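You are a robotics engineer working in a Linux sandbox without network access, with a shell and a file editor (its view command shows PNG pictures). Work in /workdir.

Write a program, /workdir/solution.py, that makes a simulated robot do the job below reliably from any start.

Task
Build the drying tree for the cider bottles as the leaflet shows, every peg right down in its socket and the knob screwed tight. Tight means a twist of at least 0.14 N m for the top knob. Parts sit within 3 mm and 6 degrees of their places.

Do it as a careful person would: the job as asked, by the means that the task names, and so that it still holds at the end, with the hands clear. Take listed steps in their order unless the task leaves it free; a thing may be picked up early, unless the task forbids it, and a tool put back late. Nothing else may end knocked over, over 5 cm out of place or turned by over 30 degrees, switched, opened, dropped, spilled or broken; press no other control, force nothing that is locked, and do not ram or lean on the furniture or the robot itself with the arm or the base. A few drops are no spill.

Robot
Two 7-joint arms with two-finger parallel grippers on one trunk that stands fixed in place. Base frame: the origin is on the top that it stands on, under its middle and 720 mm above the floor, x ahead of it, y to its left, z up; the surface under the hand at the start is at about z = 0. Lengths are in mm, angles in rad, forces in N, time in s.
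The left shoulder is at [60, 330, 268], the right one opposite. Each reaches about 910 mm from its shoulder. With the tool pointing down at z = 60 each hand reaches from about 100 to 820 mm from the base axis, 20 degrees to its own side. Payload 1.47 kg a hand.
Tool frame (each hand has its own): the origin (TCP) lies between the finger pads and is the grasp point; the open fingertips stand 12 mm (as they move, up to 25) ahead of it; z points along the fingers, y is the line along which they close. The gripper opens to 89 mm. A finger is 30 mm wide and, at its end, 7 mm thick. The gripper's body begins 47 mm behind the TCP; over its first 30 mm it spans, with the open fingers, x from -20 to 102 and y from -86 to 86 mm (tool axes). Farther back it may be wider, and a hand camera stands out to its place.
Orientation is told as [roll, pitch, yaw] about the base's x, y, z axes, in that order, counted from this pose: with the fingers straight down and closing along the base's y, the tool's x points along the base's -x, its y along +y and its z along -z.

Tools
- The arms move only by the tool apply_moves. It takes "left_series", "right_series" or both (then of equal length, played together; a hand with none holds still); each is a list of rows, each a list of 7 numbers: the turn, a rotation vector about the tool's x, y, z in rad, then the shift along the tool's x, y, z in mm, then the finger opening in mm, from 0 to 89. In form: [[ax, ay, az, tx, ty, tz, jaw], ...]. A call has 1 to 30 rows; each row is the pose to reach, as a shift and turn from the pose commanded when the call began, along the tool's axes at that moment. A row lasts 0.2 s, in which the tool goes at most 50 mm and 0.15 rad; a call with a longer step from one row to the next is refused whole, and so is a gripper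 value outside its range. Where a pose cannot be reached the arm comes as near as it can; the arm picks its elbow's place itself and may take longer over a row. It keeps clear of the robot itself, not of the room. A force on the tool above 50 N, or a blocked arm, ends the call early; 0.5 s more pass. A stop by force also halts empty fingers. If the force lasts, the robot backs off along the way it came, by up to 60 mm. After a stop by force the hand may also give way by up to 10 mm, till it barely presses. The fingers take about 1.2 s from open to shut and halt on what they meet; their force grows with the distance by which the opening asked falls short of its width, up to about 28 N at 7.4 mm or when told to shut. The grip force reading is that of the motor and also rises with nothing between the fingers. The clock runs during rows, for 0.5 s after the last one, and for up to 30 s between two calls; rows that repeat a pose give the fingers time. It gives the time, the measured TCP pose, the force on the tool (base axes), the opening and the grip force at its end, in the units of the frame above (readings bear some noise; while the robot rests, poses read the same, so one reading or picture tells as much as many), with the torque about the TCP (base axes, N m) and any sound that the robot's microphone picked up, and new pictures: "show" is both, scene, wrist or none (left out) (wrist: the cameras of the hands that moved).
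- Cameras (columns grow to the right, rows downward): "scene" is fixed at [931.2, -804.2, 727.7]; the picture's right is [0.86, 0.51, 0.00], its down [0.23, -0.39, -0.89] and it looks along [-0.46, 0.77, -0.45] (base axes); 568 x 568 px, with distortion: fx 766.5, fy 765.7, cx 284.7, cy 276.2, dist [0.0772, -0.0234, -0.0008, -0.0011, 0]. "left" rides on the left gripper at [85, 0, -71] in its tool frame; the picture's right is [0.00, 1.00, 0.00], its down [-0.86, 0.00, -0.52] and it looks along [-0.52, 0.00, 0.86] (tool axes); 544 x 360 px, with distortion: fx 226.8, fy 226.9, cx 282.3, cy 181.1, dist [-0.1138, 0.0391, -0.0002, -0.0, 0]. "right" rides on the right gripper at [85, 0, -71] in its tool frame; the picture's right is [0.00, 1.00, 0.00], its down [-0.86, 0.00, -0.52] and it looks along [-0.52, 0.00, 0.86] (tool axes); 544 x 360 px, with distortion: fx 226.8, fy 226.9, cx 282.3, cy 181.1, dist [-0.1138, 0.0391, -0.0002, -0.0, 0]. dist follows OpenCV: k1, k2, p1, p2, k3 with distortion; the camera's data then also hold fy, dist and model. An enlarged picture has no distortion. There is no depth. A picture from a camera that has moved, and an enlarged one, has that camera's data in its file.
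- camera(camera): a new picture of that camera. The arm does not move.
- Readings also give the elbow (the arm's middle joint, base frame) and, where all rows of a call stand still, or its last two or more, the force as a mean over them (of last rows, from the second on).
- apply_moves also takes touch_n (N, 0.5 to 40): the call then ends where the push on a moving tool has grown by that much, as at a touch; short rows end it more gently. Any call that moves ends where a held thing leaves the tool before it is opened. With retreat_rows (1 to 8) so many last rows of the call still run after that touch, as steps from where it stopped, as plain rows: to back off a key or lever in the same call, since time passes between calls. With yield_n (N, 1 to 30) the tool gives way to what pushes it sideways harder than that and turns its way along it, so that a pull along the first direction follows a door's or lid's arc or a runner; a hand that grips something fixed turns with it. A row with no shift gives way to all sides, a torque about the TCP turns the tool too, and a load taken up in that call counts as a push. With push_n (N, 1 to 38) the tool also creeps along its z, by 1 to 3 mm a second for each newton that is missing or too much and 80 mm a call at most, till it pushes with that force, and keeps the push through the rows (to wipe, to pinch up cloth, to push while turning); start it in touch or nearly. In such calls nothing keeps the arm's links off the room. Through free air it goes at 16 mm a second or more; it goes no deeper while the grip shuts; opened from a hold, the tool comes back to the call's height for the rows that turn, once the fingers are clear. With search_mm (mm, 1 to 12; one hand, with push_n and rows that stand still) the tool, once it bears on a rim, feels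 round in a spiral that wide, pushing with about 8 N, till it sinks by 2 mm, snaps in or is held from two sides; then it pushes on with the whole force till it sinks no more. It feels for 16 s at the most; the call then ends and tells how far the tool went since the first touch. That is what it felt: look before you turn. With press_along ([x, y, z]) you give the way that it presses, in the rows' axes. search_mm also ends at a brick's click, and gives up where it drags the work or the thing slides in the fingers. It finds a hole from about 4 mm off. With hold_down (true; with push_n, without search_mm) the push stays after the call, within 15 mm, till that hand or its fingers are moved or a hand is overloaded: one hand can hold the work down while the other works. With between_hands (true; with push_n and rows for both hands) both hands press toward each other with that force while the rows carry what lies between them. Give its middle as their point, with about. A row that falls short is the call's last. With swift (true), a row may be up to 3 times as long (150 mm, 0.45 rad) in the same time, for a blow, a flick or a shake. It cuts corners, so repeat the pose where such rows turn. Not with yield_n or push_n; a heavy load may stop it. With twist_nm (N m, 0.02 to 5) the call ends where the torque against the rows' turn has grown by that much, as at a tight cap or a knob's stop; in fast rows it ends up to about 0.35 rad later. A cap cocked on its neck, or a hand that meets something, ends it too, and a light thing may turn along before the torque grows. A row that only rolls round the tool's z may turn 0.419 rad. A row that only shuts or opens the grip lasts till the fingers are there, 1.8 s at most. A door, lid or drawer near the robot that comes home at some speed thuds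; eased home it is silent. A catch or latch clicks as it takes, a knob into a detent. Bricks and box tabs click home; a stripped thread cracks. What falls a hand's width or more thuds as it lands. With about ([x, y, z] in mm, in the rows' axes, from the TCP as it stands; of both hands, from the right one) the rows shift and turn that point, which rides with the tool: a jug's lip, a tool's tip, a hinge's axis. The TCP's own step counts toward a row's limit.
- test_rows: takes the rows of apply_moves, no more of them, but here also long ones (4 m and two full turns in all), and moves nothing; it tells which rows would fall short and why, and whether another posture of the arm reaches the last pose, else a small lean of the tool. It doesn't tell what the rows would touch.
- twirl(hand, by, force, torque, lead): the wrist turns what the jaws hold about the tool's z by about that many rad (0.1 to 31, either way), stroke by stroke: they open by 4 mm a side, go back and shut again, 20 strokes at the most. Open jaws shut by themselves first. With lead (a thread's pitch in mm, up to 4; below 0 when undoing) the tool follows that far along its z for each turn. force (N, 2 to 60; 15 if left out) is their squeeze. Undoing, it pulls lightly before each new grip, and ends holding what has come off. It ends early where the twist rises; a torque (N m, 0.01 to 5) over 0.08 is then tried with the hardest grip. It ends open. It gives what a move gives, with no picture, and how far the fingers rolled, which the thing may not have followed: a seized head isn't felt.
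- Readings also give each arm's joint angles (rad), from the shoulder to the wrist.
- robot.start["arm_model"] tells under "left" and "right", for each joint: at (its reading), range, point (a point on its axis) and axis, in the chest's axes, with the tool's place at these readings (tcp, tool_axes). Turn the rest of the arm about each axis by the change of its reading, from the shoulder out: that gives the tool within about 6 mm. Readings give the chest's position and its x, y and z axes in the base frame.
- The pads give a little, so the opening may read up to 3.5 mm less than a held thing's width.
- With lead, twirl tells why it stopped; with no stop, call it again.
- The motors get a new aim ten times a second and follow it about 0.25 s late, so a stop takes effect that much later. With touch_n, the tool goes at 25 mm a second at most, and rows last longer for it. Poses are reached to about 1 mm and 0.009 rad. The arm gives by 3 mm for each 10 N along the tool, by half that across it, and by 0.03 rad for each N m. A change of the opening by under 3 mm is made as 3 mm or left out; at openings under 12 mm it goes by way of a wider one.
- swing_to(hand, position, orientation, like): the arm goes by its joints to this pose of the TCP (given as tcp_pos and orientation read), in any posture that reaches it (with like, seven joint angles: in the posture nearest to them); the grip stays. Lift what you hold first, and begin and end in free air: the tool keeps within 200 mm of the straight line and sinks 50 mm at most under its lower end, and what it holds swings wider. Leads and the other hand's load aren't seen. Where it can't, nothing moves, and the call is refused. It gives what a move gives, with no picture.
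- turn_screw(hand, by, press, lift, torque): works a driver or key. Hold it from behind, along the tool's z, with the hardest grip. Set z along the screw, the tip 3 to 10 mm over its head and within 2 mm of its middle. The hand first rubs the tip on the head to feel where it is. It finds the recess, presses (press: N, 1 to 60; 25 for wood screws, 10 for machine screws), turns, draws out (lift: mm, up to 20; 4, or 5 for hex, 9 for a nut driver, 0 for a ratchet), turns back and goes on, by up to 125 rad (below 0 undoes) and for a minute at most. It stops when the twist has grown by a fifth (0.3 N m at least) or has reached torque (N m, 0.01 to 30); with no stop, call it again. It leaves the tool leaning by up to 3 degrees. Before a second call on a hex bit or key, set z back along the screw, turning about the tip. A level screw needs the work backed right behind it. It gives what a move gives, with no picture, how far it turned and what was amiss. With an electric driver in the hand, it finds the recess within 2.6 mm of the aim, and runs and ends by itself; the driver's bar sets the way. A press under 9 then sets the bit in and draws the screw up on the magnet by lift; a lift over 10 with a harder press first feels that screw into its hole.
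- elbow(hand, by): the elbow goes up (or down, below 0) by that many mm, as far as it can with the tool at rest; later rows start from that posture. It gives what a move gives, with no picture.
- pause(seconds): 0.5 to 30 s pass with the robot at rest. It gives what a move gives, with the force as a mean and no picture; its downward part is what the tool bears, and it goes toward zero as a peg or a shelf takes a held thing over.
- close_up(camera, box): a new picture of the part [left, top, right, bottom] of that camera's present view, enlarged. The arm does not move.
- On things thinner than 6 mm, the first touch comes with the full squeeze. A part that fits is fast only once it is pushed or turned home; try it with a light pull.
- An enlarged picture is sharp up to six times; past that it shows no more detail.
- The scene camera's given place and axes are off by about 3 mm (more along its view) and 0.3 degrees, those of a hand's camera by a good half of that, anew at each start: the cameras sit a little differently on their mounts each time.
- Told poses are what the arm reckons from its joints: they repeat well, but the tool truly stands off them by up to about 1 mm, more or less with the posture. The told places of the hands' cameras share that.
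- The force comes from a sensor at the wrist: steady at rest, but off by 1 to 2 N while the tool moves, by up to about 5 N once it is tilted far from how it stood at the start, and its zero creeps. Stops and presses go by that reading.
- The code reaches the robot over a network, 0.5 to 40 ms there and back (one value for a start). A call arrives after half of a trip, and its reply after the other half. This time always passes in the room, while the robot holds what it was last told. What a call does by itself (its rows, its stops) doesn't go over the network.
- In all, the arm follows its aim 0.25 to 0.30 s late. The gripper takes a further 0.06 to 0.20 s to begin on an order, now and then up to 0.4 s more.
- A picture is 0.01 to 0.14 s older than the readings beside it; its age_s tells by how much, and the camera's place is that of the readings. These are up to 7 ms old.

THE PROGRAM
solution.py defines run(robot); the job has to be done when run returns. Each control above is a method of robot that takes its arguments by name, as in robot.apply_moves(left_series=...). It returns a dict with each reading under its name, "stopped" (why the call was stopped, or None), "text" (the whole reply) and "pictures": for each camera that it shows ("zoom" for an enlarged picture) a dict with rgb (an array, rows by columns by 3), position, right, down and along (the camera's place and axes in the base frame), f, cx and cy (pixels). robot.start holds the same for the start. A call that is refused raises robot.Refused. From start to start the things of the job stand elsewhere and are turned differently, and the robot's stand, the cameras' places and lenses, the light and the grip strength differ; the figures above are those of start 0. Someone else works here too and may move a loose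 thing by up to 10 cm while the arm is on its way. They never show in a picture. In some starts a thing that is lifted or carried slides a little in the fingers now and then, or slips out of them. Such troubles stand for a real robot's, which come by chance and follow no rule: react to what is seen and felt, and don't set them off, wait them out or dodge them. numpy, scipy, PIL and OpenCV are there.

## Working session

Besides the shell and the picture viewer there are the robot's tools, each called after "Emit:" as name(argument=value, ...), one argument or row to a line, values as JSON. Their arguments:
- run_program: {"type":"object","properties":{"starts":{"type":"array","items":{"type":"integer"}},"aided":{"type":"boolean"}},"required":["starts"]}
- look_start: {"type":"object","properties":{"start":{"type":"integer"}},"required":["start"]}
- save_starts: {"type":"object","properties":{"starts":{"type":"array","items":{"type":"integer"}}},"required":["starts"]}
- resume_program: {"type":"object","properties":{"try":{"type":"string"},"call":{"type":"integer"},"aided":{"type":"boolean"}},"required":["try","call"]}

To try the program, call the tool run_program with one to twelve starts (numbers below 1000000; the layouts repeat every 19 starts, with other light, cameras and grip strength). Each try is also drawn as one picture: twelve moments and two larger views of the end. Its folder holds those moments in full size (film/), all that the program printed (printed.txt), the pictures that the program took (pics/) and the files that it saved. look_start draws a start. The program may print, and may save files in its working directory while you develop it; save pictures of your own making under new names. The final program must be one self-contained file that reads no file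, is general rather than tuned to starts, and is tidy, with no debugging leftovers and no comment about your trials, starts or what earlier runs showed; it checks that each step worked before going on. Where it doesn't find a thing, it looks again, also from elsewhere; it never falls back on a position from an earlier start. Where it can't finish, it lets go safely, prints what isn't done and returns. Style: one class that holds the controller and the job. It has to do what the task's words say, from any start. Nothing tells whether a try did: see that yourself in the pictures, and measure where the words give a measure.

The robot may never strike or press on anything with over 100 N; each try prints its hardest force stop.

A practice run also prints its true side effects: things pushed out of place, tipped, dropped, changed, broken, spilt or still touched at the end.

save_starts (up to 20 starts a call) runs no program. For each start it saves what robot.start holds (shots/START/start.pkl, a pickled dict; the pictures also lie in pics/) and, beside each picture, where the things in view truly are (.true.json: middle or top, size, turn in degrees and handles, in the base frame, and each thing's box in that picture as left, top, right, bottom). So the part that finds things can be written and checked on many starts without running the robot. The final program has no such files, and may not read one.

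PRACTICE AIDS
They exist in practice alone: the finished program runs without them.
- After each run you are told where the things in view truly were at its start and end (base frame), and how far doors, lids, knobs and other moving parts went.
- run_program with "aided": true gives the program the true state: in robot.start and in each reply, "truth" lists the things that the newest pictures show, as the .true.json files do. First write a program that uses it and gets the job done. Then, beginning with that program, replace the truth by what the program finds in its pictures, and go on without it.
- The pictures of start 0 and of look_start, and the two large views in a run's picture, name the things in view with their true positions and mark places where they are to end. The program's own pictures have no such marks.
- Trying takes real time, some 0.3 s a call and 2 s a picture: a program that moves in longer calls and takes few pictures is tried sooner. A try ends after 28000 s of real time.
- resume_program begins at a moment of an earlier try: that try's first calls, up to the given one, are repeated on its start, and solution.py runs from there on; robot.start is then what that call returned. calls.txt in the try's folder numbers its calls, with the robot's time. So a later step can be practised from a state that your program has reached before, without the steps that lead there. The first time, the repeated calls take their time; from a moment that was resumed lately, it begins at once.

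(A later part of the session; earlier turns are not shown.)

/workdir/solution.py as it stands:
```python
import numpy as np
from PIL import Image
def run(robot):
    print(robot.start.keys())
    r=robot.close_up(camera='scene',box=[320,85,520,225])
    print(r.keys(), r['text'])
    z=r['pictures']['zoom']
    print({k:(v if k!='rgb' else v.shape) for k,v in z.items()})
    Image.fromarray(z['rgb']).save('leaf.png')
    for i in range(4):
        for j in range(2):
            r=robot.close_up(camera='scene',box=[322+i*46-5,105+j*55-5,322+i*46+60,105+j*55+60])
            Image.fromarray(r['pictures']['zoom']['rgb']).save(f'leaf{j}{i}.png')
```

```bash
cd /workdir; python3 -c "
import json,pickle,numpy as np
for i in range(19):
    t=json.load(open(f'shots/{i}/pics/000_scene.true.json'))['things']
    d=pickle.load(open(f'shots/{i}/start.pkl','rb'));P=d['pictures']
    s=''
    for x in t:
        if x['name']!='bottle peg': s+=f\"{x['name'][:3]} {[int(v) for v in x['centre'][:2]]} y{x['yaw']:.0f} | \"
    p=[x for x in t if x['name']=='bottle peg']
    s+=f\"A {np.mean([x['centre'][:2] for x in p[:6]],0).round()} y{p[0]['yaw']} B {np.mean([x['centre'][:2] for x in p[6:]],0).round()} y{p[6]['yaw']} n{len(p)}\"
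    print(i,s)
    print('     ',d['left_tcp_pos'],d['right_tcp_pos'],P['scene']['position'],P['scene']['f'],P['left']['f'],P['right']['f'], set(str(x['size'])+str(x['foot_top_z']) for x in t)==set(str(x['size'])+str(x['foot_top_z']) for x in json.load(open('shots/0/pics/000_scene.true.json'))['things']),d['left_joint angles'],d['right_joint angles'])
"; ls -R runs/003_start13
```

```text
0 dri [292, 221] y170 | red [390, -150] y82 | gre [291, 670] y-170 | top [439, 601] y54 | A [226. -38.] y77.0 B [290. 459.] y87.0 n12
      [340.2, 520.1, 355.8] [390.0, 40.1, 287.3] [ 931.2 -804.2  727.7] 766.5 226.8 226.8 True [-0.958, -0.489, 0.271, 2.117, 0.126, 1.499, 2.414] [0.773, 0.058, 0.072, 1.803, -0.005, 1.281, -2.295]
1 dri [344, 94] y-132 | red [270, -194] y-68 | gre [581, 35] y-130 | top [778, 249] y18 | A [121. -96.] y32.0 B [505. 270.] y68.0 n12
      [365.6, 283.5, 348.5] [479.3, -115.2, 269.0] [  623.2 -2676.    594.2] 766.5 226.8 226.8 True [0.787, -0.651, -0.436, 2.204, -0.258, 1.545, -2.702] [0.405, -0.019, 0.068, 1.946, 0.0, 1.215, -2.667]
2 dri [342, 107] y-143 | red [294, -175] y-69 | gre [653, 153] y165 | top [695, 367] y76 | A [159. -72.] y54.0 B [559. 289.] y25.0 n12
      [434.2, 456.4, 353.2] [457.7, -65.3, 258.3] [  533.8 -1098.5   534.3] 766.5 226.8 226.8 True [-1.115, -0.367, 0.641, 1.965, 0.218, 1.477, 2.615] [0.501, 0.007, 0.087, 1.944, 0.0, 1.189, -2.555]
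3 dri [428, 40] y134 | red [188, -134] y1 | gre [638, 126] y-71 | top [760, 229] y32 | A [148.  59.] y43.0 B [598. 328.] y12.0 n12
      [346.9, 306.8, 344.3] [462.4, -11.8, 271.5] [ 294.  -826.4  390.5] 674.4 226.8 226.8 True [1.412, -1.079, -0.696, 2.213, -0.625, 1.831, -2.29] [0.365, 0.127, 0.325, 1.77, -0.042, 1.251, -2.442]
4 dri [411, 157] y-50 | red [284, -91] y155 | gre [690, 427] y-21 | top [663, 287] y27 | A [164.  62.] y14.0 B [492. 477.] y48.0 n12
      [334.2, 509.8, 356.4] [458.7, 65.5, 275.0] [  356.6 -1399.5   591.4] 766.5 226.8 226.8 True [-0.953, -0.529, 0.271, 2.142, 0.134, 1.511, 2.414] [0.716, 0.291, 0.079, 1.536, -0.024, 1.314, -2.342]
5 dri [416, 66] y-126 | red [329, -200] y38 | gre [639, 185] y175 | top [767, 287] y-37 | A [164. -76.] y57.0 B [556. 365.] y26.0 n12
      [418.3, 396.1, 332.1] [386.9, -60.4, 330.3] [ 131.1 -699.2  540. ] 734.1 226.8 226.8 True [-0.653, -0.424, 0.377, 2.122, 0.152, 1.417, 2.808] [0.644, -0.188, 0.042, 1.948, 0.005, 1.381, -2.457]
6 dri [392, 116] y52 | red [260, -221] y60 | gre [676, 153] y-140 | top [727, 275] y93 | A [190. -41.] y27.0 B [592. 342.] y26.0 n12
      [470.4, 457.5, 307.7] [462.7, -16.5, 257.7] [  329.3 -1556.1   491.9] 766.5 226.8 226.8 True [-1.18, -0.248, 0.785, 1.99, 0.18, 1.332, 2.688] [0.428, 0.12, 0.246, 1.815, -0.031, 1.21, -2.457]
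7 dri [394, 165] y42 | red [364, -141] y46 | gre [695, 181] y146 | top [763, 349] y39 | A [229. -36.] y25.0 B [613. 364.] y54.0 n12
      [431.0, 474.4, 300.0] [512.2, -36.6, 320.5] [ 190.5 -994.4  673.4] 766.5 226.8 226.8 True [-0.885, -0.307, 0.447, 2.114, 0.134, 1.309, 2.649] [0.171, 0.232, 0.473, 1.515, -0.106, 1.419, -2.494]
8 dri [347, 105] y-56 | red [305, -174] y-19 | gre [609, 175] y-43 | top [758, 248] y62 | A [152. -94.] y29.0 B [523. 329.] y77.0 n12
      [415.9, 410.9, 278.1] [456.0, -79.1, 255.5] [ 123.2 -726.5  452.1] 687.1 226.8 226.8 True [-0.904, -0.466, 0.569, 2.267, 0.255, 1.285, 2.684] [0.492, -0.021, 0.072, 1.984, 0.002, 1.176, -2.578]
9 dri [357, 84] y61 | red [268, -221] y164 | gre [645, 145] y43 | top [774, 283] y28 | A [ 168. -112.] y35.0 B [596. 326.] y36.0 n12
      [355.8, 295.6, 355.3] [390.3, -32.3, 313.7] [1320.6  140.2  570.1] 430.6 226.8 226.8 True [1.318, -0.937, -0.679, 2.171, -0.541, 1.754, -2.379] [0.663, -0.119, 0.065, 1.925, 0.009, 1.335, -2.414]
10 dri [426, 75] y-129 | red [316, -134] y65 | gre [696, 185] y71 | top [800, 264] y17 | A [170. -28.] y35.0 B [611. 337.] y54.0 n12
      [443.7, 432.5, 354.7] [483.4, -86.5, 264.7] [1392.6   95.6  561.2] 440.6 226.8 226.8 True [-1.093, -0.368, 0.674, 1.953, 0.227, 1.485, 2.669] [0.326, 0.042, 0.199, 1.887, -0.009, 1.213, -2.611]
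11 dri [394, 135] y39 | red [297, -168] y93 | gre [637, 200] y-145 | top [715, 343] y41 | A [183. -62.] y57.0 B [527. 404.] y25.0 n12
      [447.6, 458.4, 270.9] [523.9, 28.5, 265.7] [1319.8  202.9  537.9] 442.7 226.8 226.8 True [-1.262, -0.358, 0.827, 2.152, 0.274, 1.25, 2.587] [0.428, 0.4, 0.297, 1.426, -0.117, 1.333, -2.409]
12 dri [369, 67] y-34 | red [197, -245] y117 | gre [639, 185] y-102 | top [734, 329] y-87 | A [165. -85.] y50.0 B [478. 320.] y23.0 n12
      [379.3, 264.1, 330.5] [386.1, -63.2, 346.1] [ 269.9 -862.5  388.8] 741.3 226.8 226.8 True [0.81, -0.595, -0.447, 2.224, -0.239, 1.466, -2.684] [0.836, -0.195, -0.133, 1.909, -0.026, 1.426, -2.433]
13 dri [257, 291] y-90 | red [464, 33] y18 | gre [483, 465] y91 | top [464, 570] y101 | A [219. -13.] y106.0 B [226. 536.] y86.0 n12
      [68.5, 730.2, 303.4] [457.6, 68.4, 264.7] [ 692.4  384.9 1434.6] 649.5 226.8 226.8 True [-1.559, -0.267, 0.009, 2.1, 0.002, 1.307, 1.59] [0.723, 0.298, 0.077, 1.555, -0.023, 1.29, -2.34]
14 dri [412, 155] y137 | red [219, -128] y-12 | gre [617, 311] y34 | top [810, 327] y153 | A [132.  86.] y40.0 B [505. 469.] y49.0 n12
      [330.9, 422.6, 356.1] [457.7, 67.6, 257.9] [ 181.3 -735.9  428.7] 683.5 226.8 226.8 True [-0.908, -0.712, 0.37, 2.231, 0.239, 1.588, 2.527] [0.716, 0.3, 0.082, 1.574, -0.024, 1.269, -2.34]
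15 dri [392, 140] y47 | red [342, -131] y119 | gre [689, 159] y146 | top [782, 210] y59 | A [206. -49.] y68.0 B [643. 320.] y35.0 n12
      [452.0, 430.9, 347.3] [508.0, -95.5, 271.1] [  568.4 -1088.    585.4] 766.5 226.8 226.8 True [-1.098, -0.344, 0.7, 1.953, 0.22, 1.459, 2.688] [0.199, 0.101, 0.298, 1.801, -0.031, 1.243, -2.634]
16 dri [386, 56] y61 | red [190, -202] y-10 | gre [615, 214] y-55 | top [738, 246] y36 | A [144. -53.] y47.0 B [519. 385.] y67.0 n12
      [449.2, 309.7, 271.6] [461.9, -31.2, 294.6] [ 280.4 -799.4  571.3] 695.8 226.8 226.8 True [1.054, -0.476, -0.845, 2.203, -0.365, 1.288, -2.768] [0.463, 0.077, 0.185, 1.759, -0.016, 1.307, -2.491]
17 dri [376, 44] y124 | red [277, -251] y-43 | gre [684, 135] y-117 | top [718, 266] y53 | A [ 173. -144.] y30.0 B [553. 298.] y58.0 n12
      [392.8, 243.4, 319.4] [387.5, -56.4, 312.9] [1321.5   37.9  461.7] 431.2 226.8 226.8 True [0.827, -0.518, -0.443, 2.21, -0.218, 1.414, -2.672] [0.602, -0.18, 0.086, 1.99, 0.016, 1.33, -2.459]
18 dri [428, 28] y-11 | red [273, -261] y43 | gre [654, 158] y-124 | top [673, 349] y73 | A [ 132. -117.] y37.0 B [494. 380.] y40.0 n12
      [455.7, 450.1, 272.9] [460.3, -45.2, 250.2] [  390.3 -1188.7   588.9] 766.5 226.8 226.8 True [-0.817, -0.241, 0.473, 2.135, 0.117, 1.225, 2.747] [0.478, 0.059, 0.143, 1.908, -0.009, 1.176, -2.517]
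runs/003_start13:
calls.txt
film
film.png
leaf.png
leaf00.png
leaf01.png
leaf02.png
leaf03.png
leaf10.png
leaf11.png
leaf12.png
leaf13.png
pics
printed.txt
solution.py

runs/003_start13/film:
00_0s.png
01_0s.png
02_0s.png
03_0s.png
04_0s.png
05_0s.png
06_2s.png
07_2s.png
08_2s.png
09_2s.png
10_2s.png
11_2s.png

runs/003_start13/pics:
000_left.json
000_left.png
000_right.json
000_right.png
000_scene.json
000_scene.png
001_zoom.json
001_zoom.png
002_zoom.json
002_zoom.png
003_zoom.json
003_zoom.png
004_zoom.json
004_zoom.png
005_zoom.json
005_zoom.png
006_zoom.json
006_zoom.png
007_zoom.json
007_zoom.png
008_zoom.json
008_zoom.png
009_zoom.json
009_zoom.png
```

```bash
cd /workdir; python3 -c "
from PIL import Image
m=Image.new('RGB',(568*4,568*2))
for j in range(2):
  for i in range(4):
    m.paste(Image.open(f'runs/003_start13/leaf{j}{i}.png'),(i*568,j*568))
m.save('tmp/leaf.png')
"
```

```text
(no output)
```

View /workdir/tmp/leaf.png

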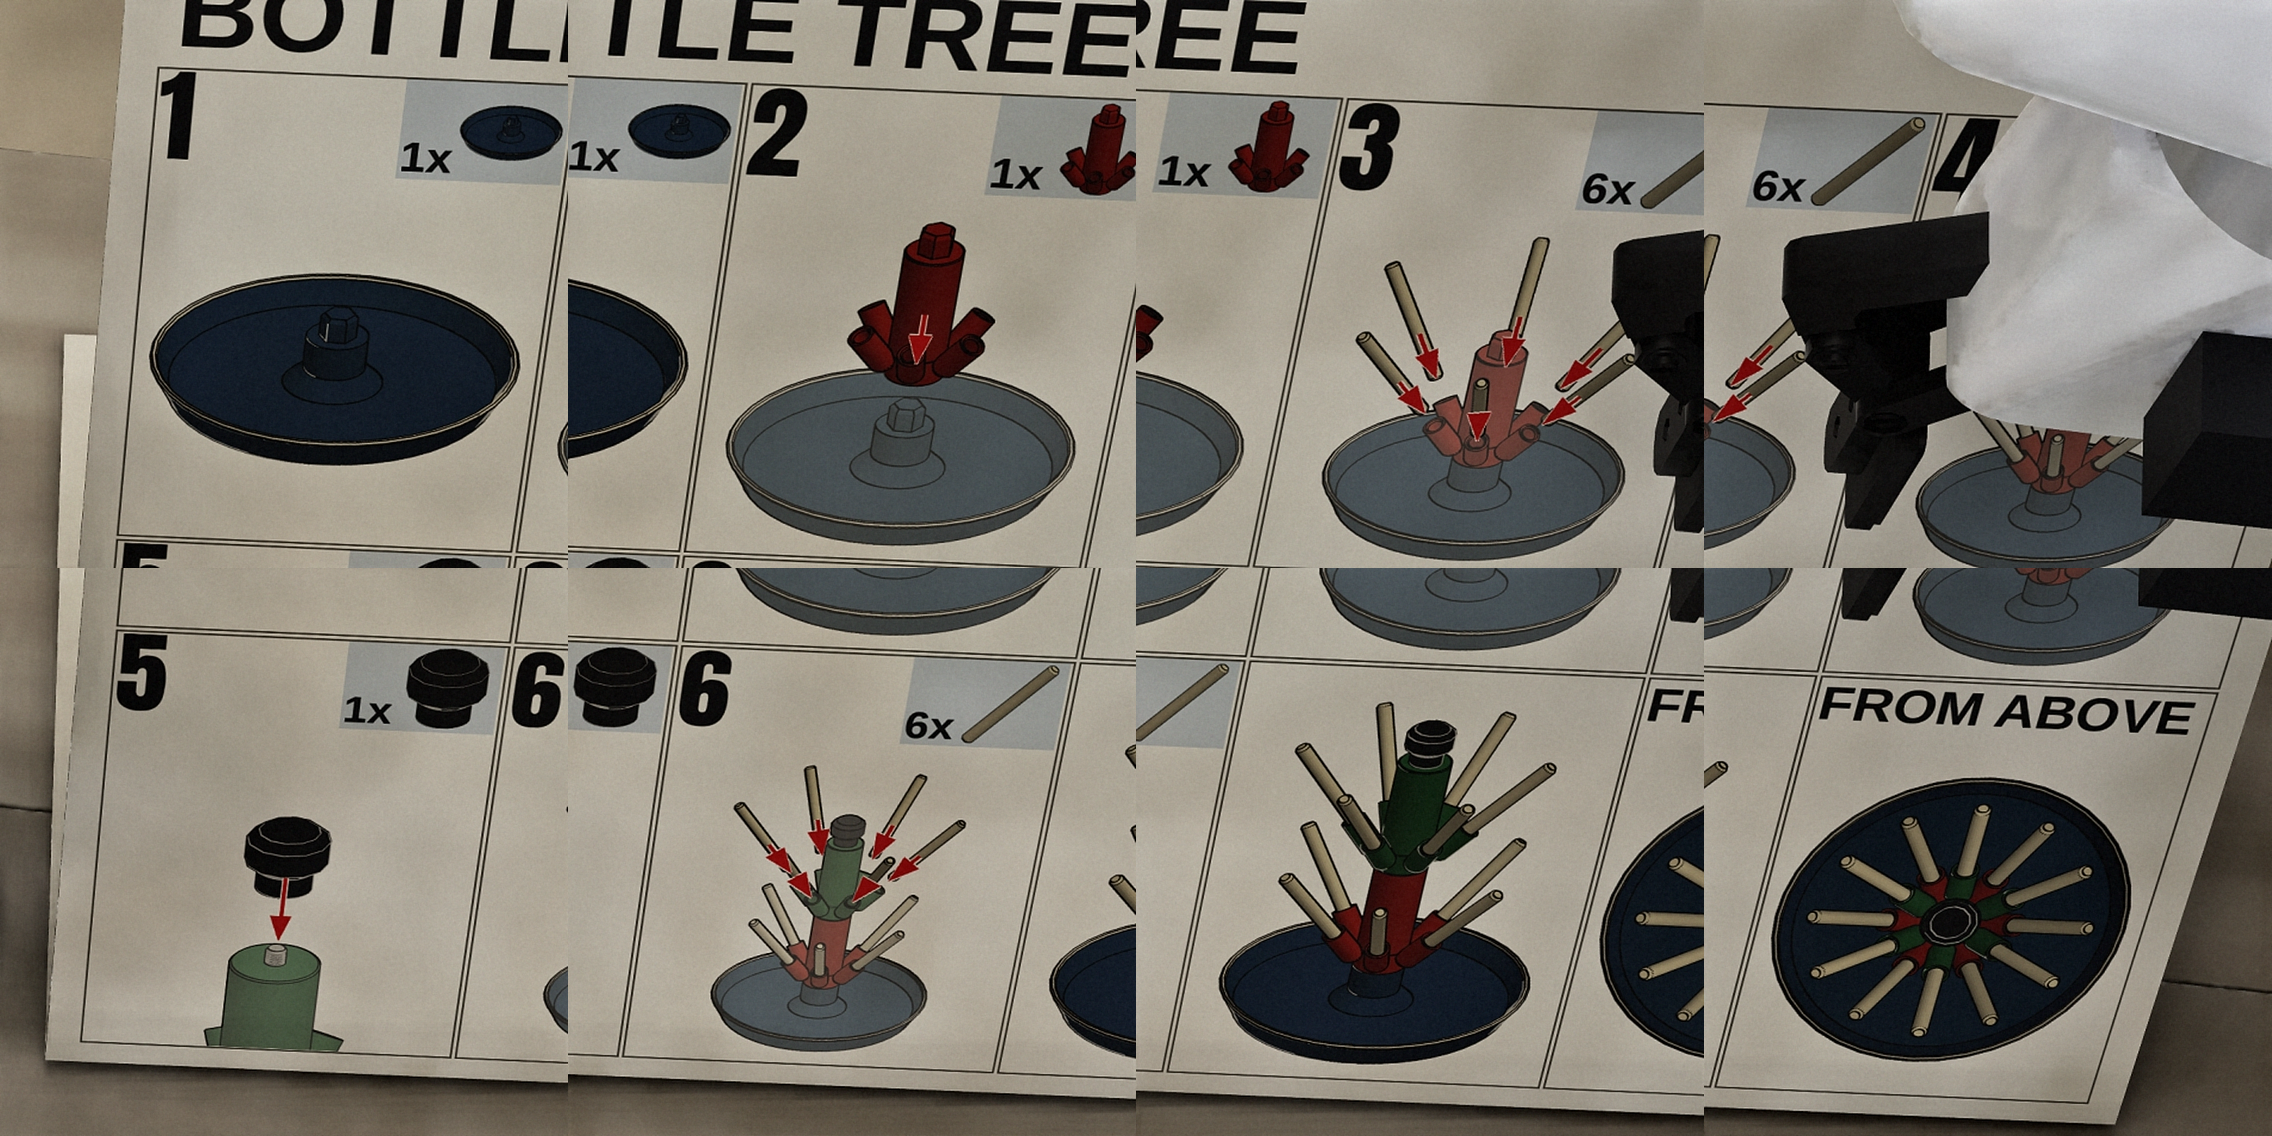

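View /workdir/runs/003_start13/film.png

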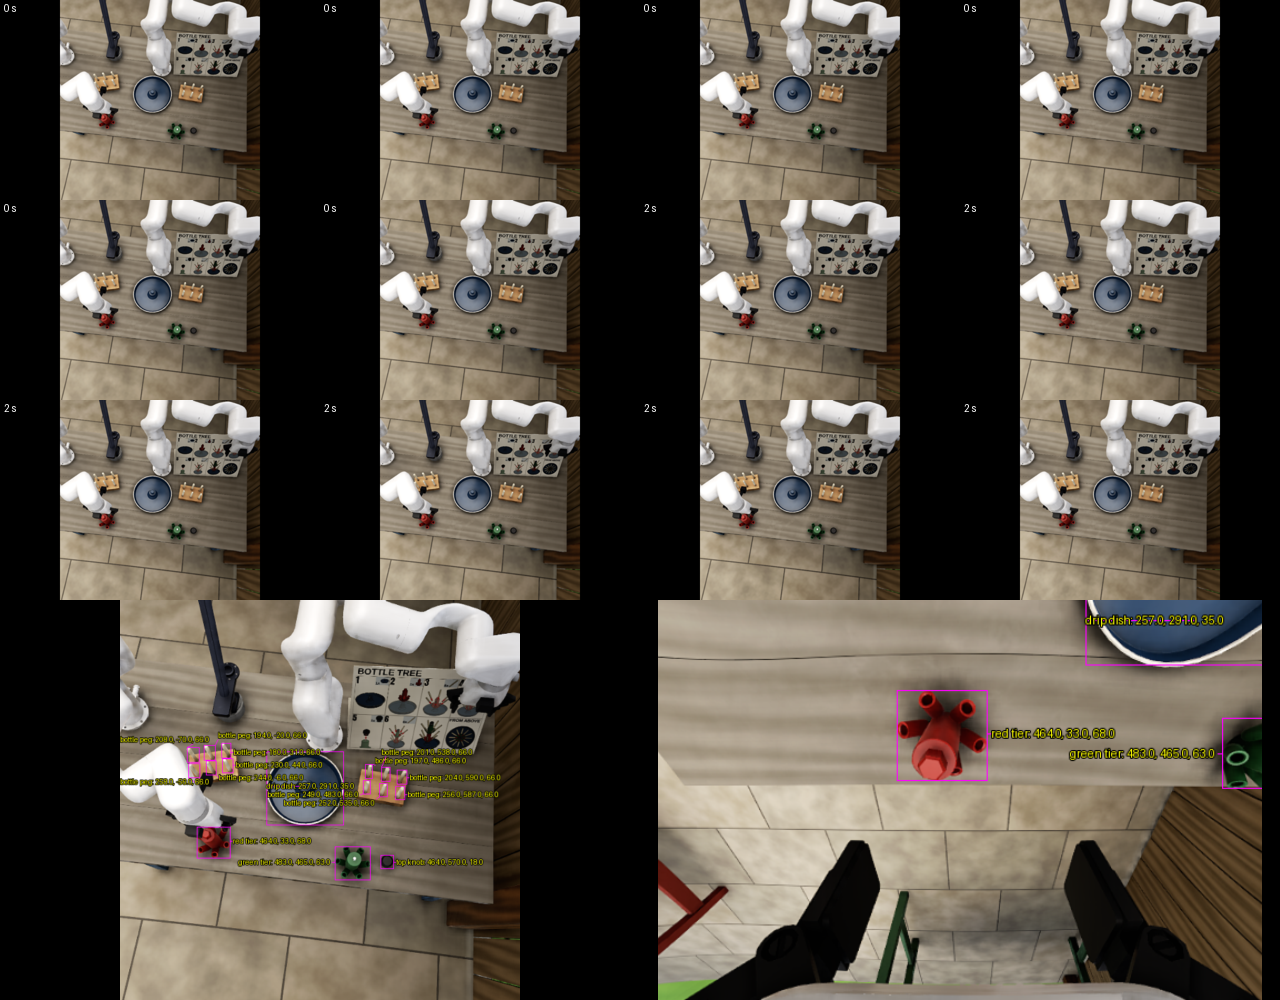

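```bash
cd /workdir; mkdir -p dev; cat > dev/base.py <<'E'
import numpy as np, pickle, time, os, sys
from scipy.spatial.transform import Rotation as Rot
R0=np.diag([-1.,1,-1])
def Rz(a): return Rot.from_rotvec([0,0,a]).as_matrix()
def Ry(a): return Rot.from_rotvec([0,a,0]).as_matrix()
def Rx(a): return Rot.from_rotvec([a,0,0]).as_matrix()
class B:
    def __init__(s,robot):
        s.r=robot; s.st=dict(robot.start); s.jaw={h:robot.start[h+'_grip_width'] for h in('left','right')}; s.n=0
    def upd(s,r):
        s.st.update(r); return r
    def pose(s,h):
        return np.array(s.st[h+'_tcp_pos']), Rot.from_euler('xyz',s.st[h+'_orientation']).as_matrix()@R0
    def move(s,h,p,R=None,jaw=None,step=45,astep=0.14,hold=0,**kw):
        if jaw is not None: s.jaw[h]=jaw
        while True:
            p0,Ra=s.pose(h)
            if R is None: R=Ra
            d=Ra.T@(np.array(p)-p0); w=Rot.from_matrix(Ra.T@R).as_rotvec()
            n=max(1,int(np.ceil(max(np.linalg.norm(d)/step,np.linalg.norm(w)/astep))))
            m=min(n,30-hold)
            rows=[[*(w*(i+1)/n),*(d*(i+1)/n),s.jaw[h]] for i in range(m)]
            rows+=[rows[-1]]*hold
            r=s.upd(s.r.apply_moves(**{h+'_series':[[float(v) for v in x] for x in rows]},**kw))
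            if r['stopped'] or m==n: break
        if r['stopped']: print('STOP',r['stopped'])
        return r
    def shot(s,cam,name,P=None,rad=60):
        r=s.r.camera(camera=cam); pic=r['pictures'][cam]; out=dict(pic=pic,truth=r.get('truth'),st={k:v for k,v in s.st.items() if k not in('pictures','truth')})
        if P is not None:
            u,z=proj(pic,P); a=max(rad*pic['f']/z,20)
            H,W=pic['rgb'].shape[:2]; ax=a*W/H
            box=[max(0,u[0]-ax),max(0,u[1]-a),min(W,u[0]+ax),min(H,u[1]+a)]
            rr=s.r.close_up(camera=cam,box=[int(b) for b in box]); out['zoom']=rr['pictures']['zoom']; print(name,box,rr['text'],out['zoom']['rgb'].shape)
        pickle.dump(out,open(name+'.pkl','wb'))
        return out
    def thing(s,name):
        return [t for t in s.st['truth'] if t['name']==name] if isinstance(s.st['truth'],list) else [t for t in s.st['truth']['things'] if t['name']==name]
def proj(pic,P):
    d=np.array(P)-pic['position']; z=d@pic['along']; x=d@pic['right']/z; y=d@pic['down']/z
    if 'dist' in pic:
        k=pic['dist']; r2=x*x+y*y; g=1+k[0]*r2+k[1]*r2*r2; x*=g;y*=g
    return np.array([pic['f']*x+pic['cx'],pic['f']*y+pic['cy']]),z
CAMP=np.array([85,0,-71.]);CAMA=np.array([-0.517,0,0.856])
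def lookat(P,dist,yaw,pitch):
    R=Rz(yaw)@Ry(pitch)@R0
    return np.array(P)-R@CAMA*dist-R@CAMP,R
E
cat > dev/e1.py <<'E'
def run(robot):
    b=B(robot)
    print(str(robot.start['truth'])[:600])
    T={n:np.array(b.thing(n)[0]['centre']) for n in('red tier','green tier','drip dish','top knob')}
    pegs=[np.array(t['centre']) for t in b.thing('bottle peg')]
    def look(h,name,P,dist,yaw,pitch,rad):
        p,R=lookat(P,dist,yaw,pitch)
        p0,_=b.pose(h)
        b.move(h,[p0[0],p0[1],max(p0[2],220)])
        b.move(h,[p[0],p[1],max(p[2],220)],R)
        r=b.move(h,p,R)
        print(name,p.round(),b.pose(h)[0],r[h+'_joint angles'])
        b.shot(h,name,P,rad)
    look('right','red_top',T['red tier'],260,0,0.54,70)
    look('right','red_a',T['red tier'],290,0,0.0,80)
    look('right','red_b',T['red tier'],290,1.0,-0.2,80)
    look('right','pegA',pegs[1],290,0,0,80)
    look('right','dish_a',T['drip dish']+[0,0,15],230,0.5,0.0,35)
    look('right','dish_top',T['drip dish']+[0,0,15],230,0.5,0.54,35)
    look('right','dish_w',T['drip dish'],330,0.5,0.2,130)
    b.move('right',[400,-250,280],R0)
    look('left','green_top',T['green tier'],260,0,0.54,70)
    look('left','green_a',T['green tier'],290,0,0,80)
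    look('left','knob_a',T['top knob'],200,0,0,30)
    look('left','knob_b',T['top knob'],240,0,-0.35,30)
    b.shot('scene','s_red',T['red tier'],85)
    b.shot('scene','s_green',T['green tier'],85)
    b.shot('scene','s_dish',T['drip dish'],85)
    b.shot('scene','s_knob',T['top knob'],60)
    b.shot('scene','s_peg',pegs[1],85)
E
cat dev/base.py dev/e1.py > solution.py
```

```text
(no output)
```

Emit:
run_program(
  starts=[12],
  aided=true,
)

```text
start 12: the program ran to its end; ended at 40 s after 66 calls; force stops 0; side effects: none; picture: runs/004_start12/film.png
truly, at the start (base frame, mm): drip dish middle [369.0, 67.0, 35.0], turned -34.0 degrees; red tier middle [197.0, -245.0, 68.0], turned 117.0 degrees; green tier middle [639.0, 185.0, 63.0], turned -102.0 degrees; bottle peg middle [152.0, -141.0, 66.0], turned 50.0 degrees; bottle peg middle [185.0, -101.0, 66.0], turned 50.0 degrees; bottle peg middle [219.0, -62.0, 66.0], turned 50.0 degrees; bottle peg middle [112.0, -108.0, 66.0], turned 50.0 degrees; bottle peg middle [145.0, -68.0, 66.0], turned 50.0 degrees; bottle peg middle [179.0, -28.0, 66.0], turned 50.0 degrees; bottle peg middle [440.0, 276.0, 66.0], turned 23.0 degrees; bottle peg middle [488.0, 296.0, 66.0], turned 23.0 degrees; bottle peg middle [536.0, 317.0, 66.0], turned 23.0 degrees; bottle peg middle [420.0, 324.0, 66.0], turned 23.0 degrees; bottle peg middle [468.0, 344.0, 66.0], turned 23.0 degrees; bottle peg middle [516.0, 365.0, 66.0], turned 23.0 degrees; top knob middle [734.0, 329.0, 18.0], turned -87.0 degrees
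truly, at the end (base frame, mm): drip dish middle [369.0, 67.0, 35.0], turned -34.0 degrees; red tier middle [197.0, -245.0, 68.0], turned 117.0 degrees; green tier middle [639.0, 185.0, 63.0], turned -102.0 degrees; bottle peg middle [152.0, -141.0, 66.0], turned 50.0 degrees; bottle peg middle [185.0, -101.0, 66.0], turned 50.0 degrees; bottle peg middle [219.0, -62.0, 66.0], turned 50.0 degrees; bottle peg middle [112.0, -108.0, 66.0], turned 50.0 degrees; bottle peg middle [145.0, -68.0, 66.0], turned 50.0 degrees; bottle peg middle [179.0, -28.0, 66.0], turned 50.0 degrees; bottle peg middle [440.0, 276.0, 66.0], turned 23.0 degrees; bottle peg middle [488.0, 296.0, 66.0], turned 23.0 degrees; bottle peg middle [536.0, 317.0, 66.0], turned 23.0 degrees; bottle peg middle [420.0, 324.0, 66.0], turned 23.0 degrees; bottle peg middle [468.0, 344.0, 66.0], turned 23.0 degrees; bottle peg middle [516.0, 365.0, 66.0], turned 23.0 degrees; top knob middle [734.0, 329.0, 18.0], turned -87.0 degrees
5.47128201954723)] 5.14 times; it has an f, cx and cy of its own (358, 544, 3)
dish_w [332.  47. 259.] [332.3  46.9 259.9] [0.548, 0.117, 0.379, 1.792, 0.037, 1.415, -2.719]
dish_w [np.float64(147.3070525888177), np.float64(90.4629070837512), np.float64(417.55771575644064), np.float64(269.305257709384)] 1.90 times; it has an f, cx and cy of its own (358, 544, 3)
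green_top [675. 185. 218.] [619.3 200.5 239.1] [0.225, 1.023, -0.175, 0.433, 0.232, 2.128, -2.96]
green_top [np.float64(185.09930054335337), np.float64(155.81350249459643), np.float64(355.1906860936115), np.float64(268.37397822638485)] 3.07 times; it has an f, cx and cy of its own (358, 544, 3)
green_a [574. 185. 240.] [573.5 185.8 239.9] [0.525, 0.211, -0.276, 1.754, 0.059, 1.183, -2.909]
green_a [np.float64(186.4295397631712), np.float64(119.16557311951952), np.float64(375.6342847738308), np.float64(244.37459555304423)] 2.79 times; it has an f, cx and cy of its own (358, 544, 3)
knob_a [716. 329. 118.] [715.5 329.8 118.8] [-0.171, 0.768, 0.26, 1.271, -0.199, 1.131, -3.04]
knob_a [np.float64(229.21148654695554), np.float64(147.64658779217717), np.float64(331.69371218627083), np.float64(215.46570770054757)] 5.22 times; it has an f, cx and cy of its own (358, 544, 3)
knob_b [651. 329. 131.] [650.9 329.6 131.9] [-0.283, 0.332, 0.288, 2.054, -0.206, 0.426, -2.99]
knob_b [np.float64(238.19889227788153), np.float64(152.54106516631077), np.float64(323.54851101621364), np.float64(209.0224305078541)] 6.25 times; it has an f, cx and cy of its own (358, 544, 3)
s_red [np.float64(41.42314736122829), np.float64(345.02610056469825), np.float64(229.26477490285532), np.float64(532.8677281063253)] 3.05 times; it has an f, cx and cy of its own (568, 568, 3)
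s_green [np.float64(402.1743273640566), np.float64(236.54831401671908), np.float64(513.994974077832), np.float64(348.3689607304945)] 5.08 times; it has an f, cx and cy of its own (568, 568, 3)
s_dish [np.float64(225.61088131793346), np.float64(280.18796414333656), np.float64(352.2167459721139), np.float64(406.793828797517)] 4.48 times; it has an f, cx and cy of its own (568, 568, 3)
s_knob [np.float64(448.65315935026354), np.float64(257.2752888663821), np.float64(517.8129274876238), np.float64(326.4350570037424)] 8.25 times; it has an f, cx and cy of its own (568, 568, 3)
s_peg [np.float64(58.78803600558685), np.float64(299.7272443367585), np.float64(214.69510727045042), np.float64(455.63431560162206)] 3.65 times; it has an f, cx and cy of its own (568, 568, 3)
```

```bash
cd /workdir; cut -c1-250 runs/004_start12/printed.txt | grep -v float64 | head -30; cat > dev/mont.py <<'E'
import sys,pickle
from PIL import Image
def mont(ims,cols,out,scale=1):
    ims=[Image.fromarray(i) if not isinstance(i,Image.Image) else i for i in ims]
    if scale!=1: ims=[i.resize((int(i.size[0]*scale),int(i.size[1]*scale)),Image.LANCZOS) for i in ims]
    W=max(i.size[0] for i in ims);H=max(i.size[1] for i in ims)
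    m=Image.new('RGB',(W*cols,H*((len(ims)+cols-1)//cols)))
    for j,i in enumerate(ims): m.paste(i,((j%cols)*W,(j//cols)*H))
    m.save(out)
if __name__=='__main__':
    ims=[]
    for f in sys.argv[3:]:
        if f.endswith('.pkl'):
            d=pickle.load(open(f,'rb')); ims.append(d.get('zoom',d['pic'])['rgb'])
        else: ims.append(Image.open(f).convert('RGB'))
    mont(ims,int(sys.argv[2]),sys.argv[1])
E
cd runs/004_start12; python3 ../../dev/mont.py ../../tmp/a.png 3 red_top.pkl red_a.pkl red_b.pkl pegA.pkl dish_a.pkl dish_top.pkl dish_w.pkl green_top.pkl green_a.pkl knob_a.pkl knob_b.pkl; python3 ../../dev/mont.py ../../tmp/b.png 3 s_*.pkl
```

```text
[{'name': 'drip dish', 'centre': [369.0, 67.0, 35.0], 'size': [248.0, 248.0, 70.0], 'yaw': -34.0, 'tilt': 0, 'foot_top_z': [0.0, 70.0]}, {'name': 'red tier', 'centre': [197.0, -245.0, 68.0], 'size': [108.0, 96.0, 135.0], 'yaw': 117.0, 'tilt': 0, 'foo
red_top [ 233. -245.  223.] [ 233.4 -244.   223.6] [0.696, -0.55, -0.367, 2.525, 0.028, 1.632, -2.717]
red_a [ 132. -245.  245.] [ 142.8 -246.   243.3] [0.695, -1.381, 0.016, 2.829, 0.045, 1.738, -2.44]
red_b [ 144. -328.  229.] [ 142.8 -246.   243.3] [0.695, -1.379, 0.016, 2.831, 0.045, 1.738, -2.44]
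pegA [ 120. -101.  243.] [ 120.6 -101.5  244. ] [0.759, -0.963, 0.408, 2.669, 0.337, 1.405, -2.197]
dish_a [339.  51. 176.] [338.9  50.6 176. ] [0.606, 0.068, 0.339, 2.122, -0.03, 0.955, -2.686]
dish_top [400.  84. 175.] [400.   84.9 176.1] [0.621, 0.771, 0.316, 1.105, -0.01, 1.792, -2.733]
dish_w [332.  47. 259.] [332.3  46.9 259.9] [0.548, 0.117, 0.379, 1.792, 0.037, 1.415, -2.719]
green_top [675. 185. 218.] [619.3 200.5 239.1] [0.225, 1.023, -0.175, 0.433, 0.232, 2.128, -2.96]
green_a [574. 185. 240.] [573.5 185.8 239.9] [0.525, 0.211, -0.276, 1.754, 0.059, 1.183, -2.909]
knob_a [716. 329. 118.] [715.5 329.8 118.8] [-0.171, 0.768, 0.26, 1.271, -0.199, 1.131, -3.04]
knob_b [651. 329. 131.] [650.9 329.6 131.9] [-0.283, 0.332, 0.288, 2.054, -0.206, 0.426, -2.99]
```

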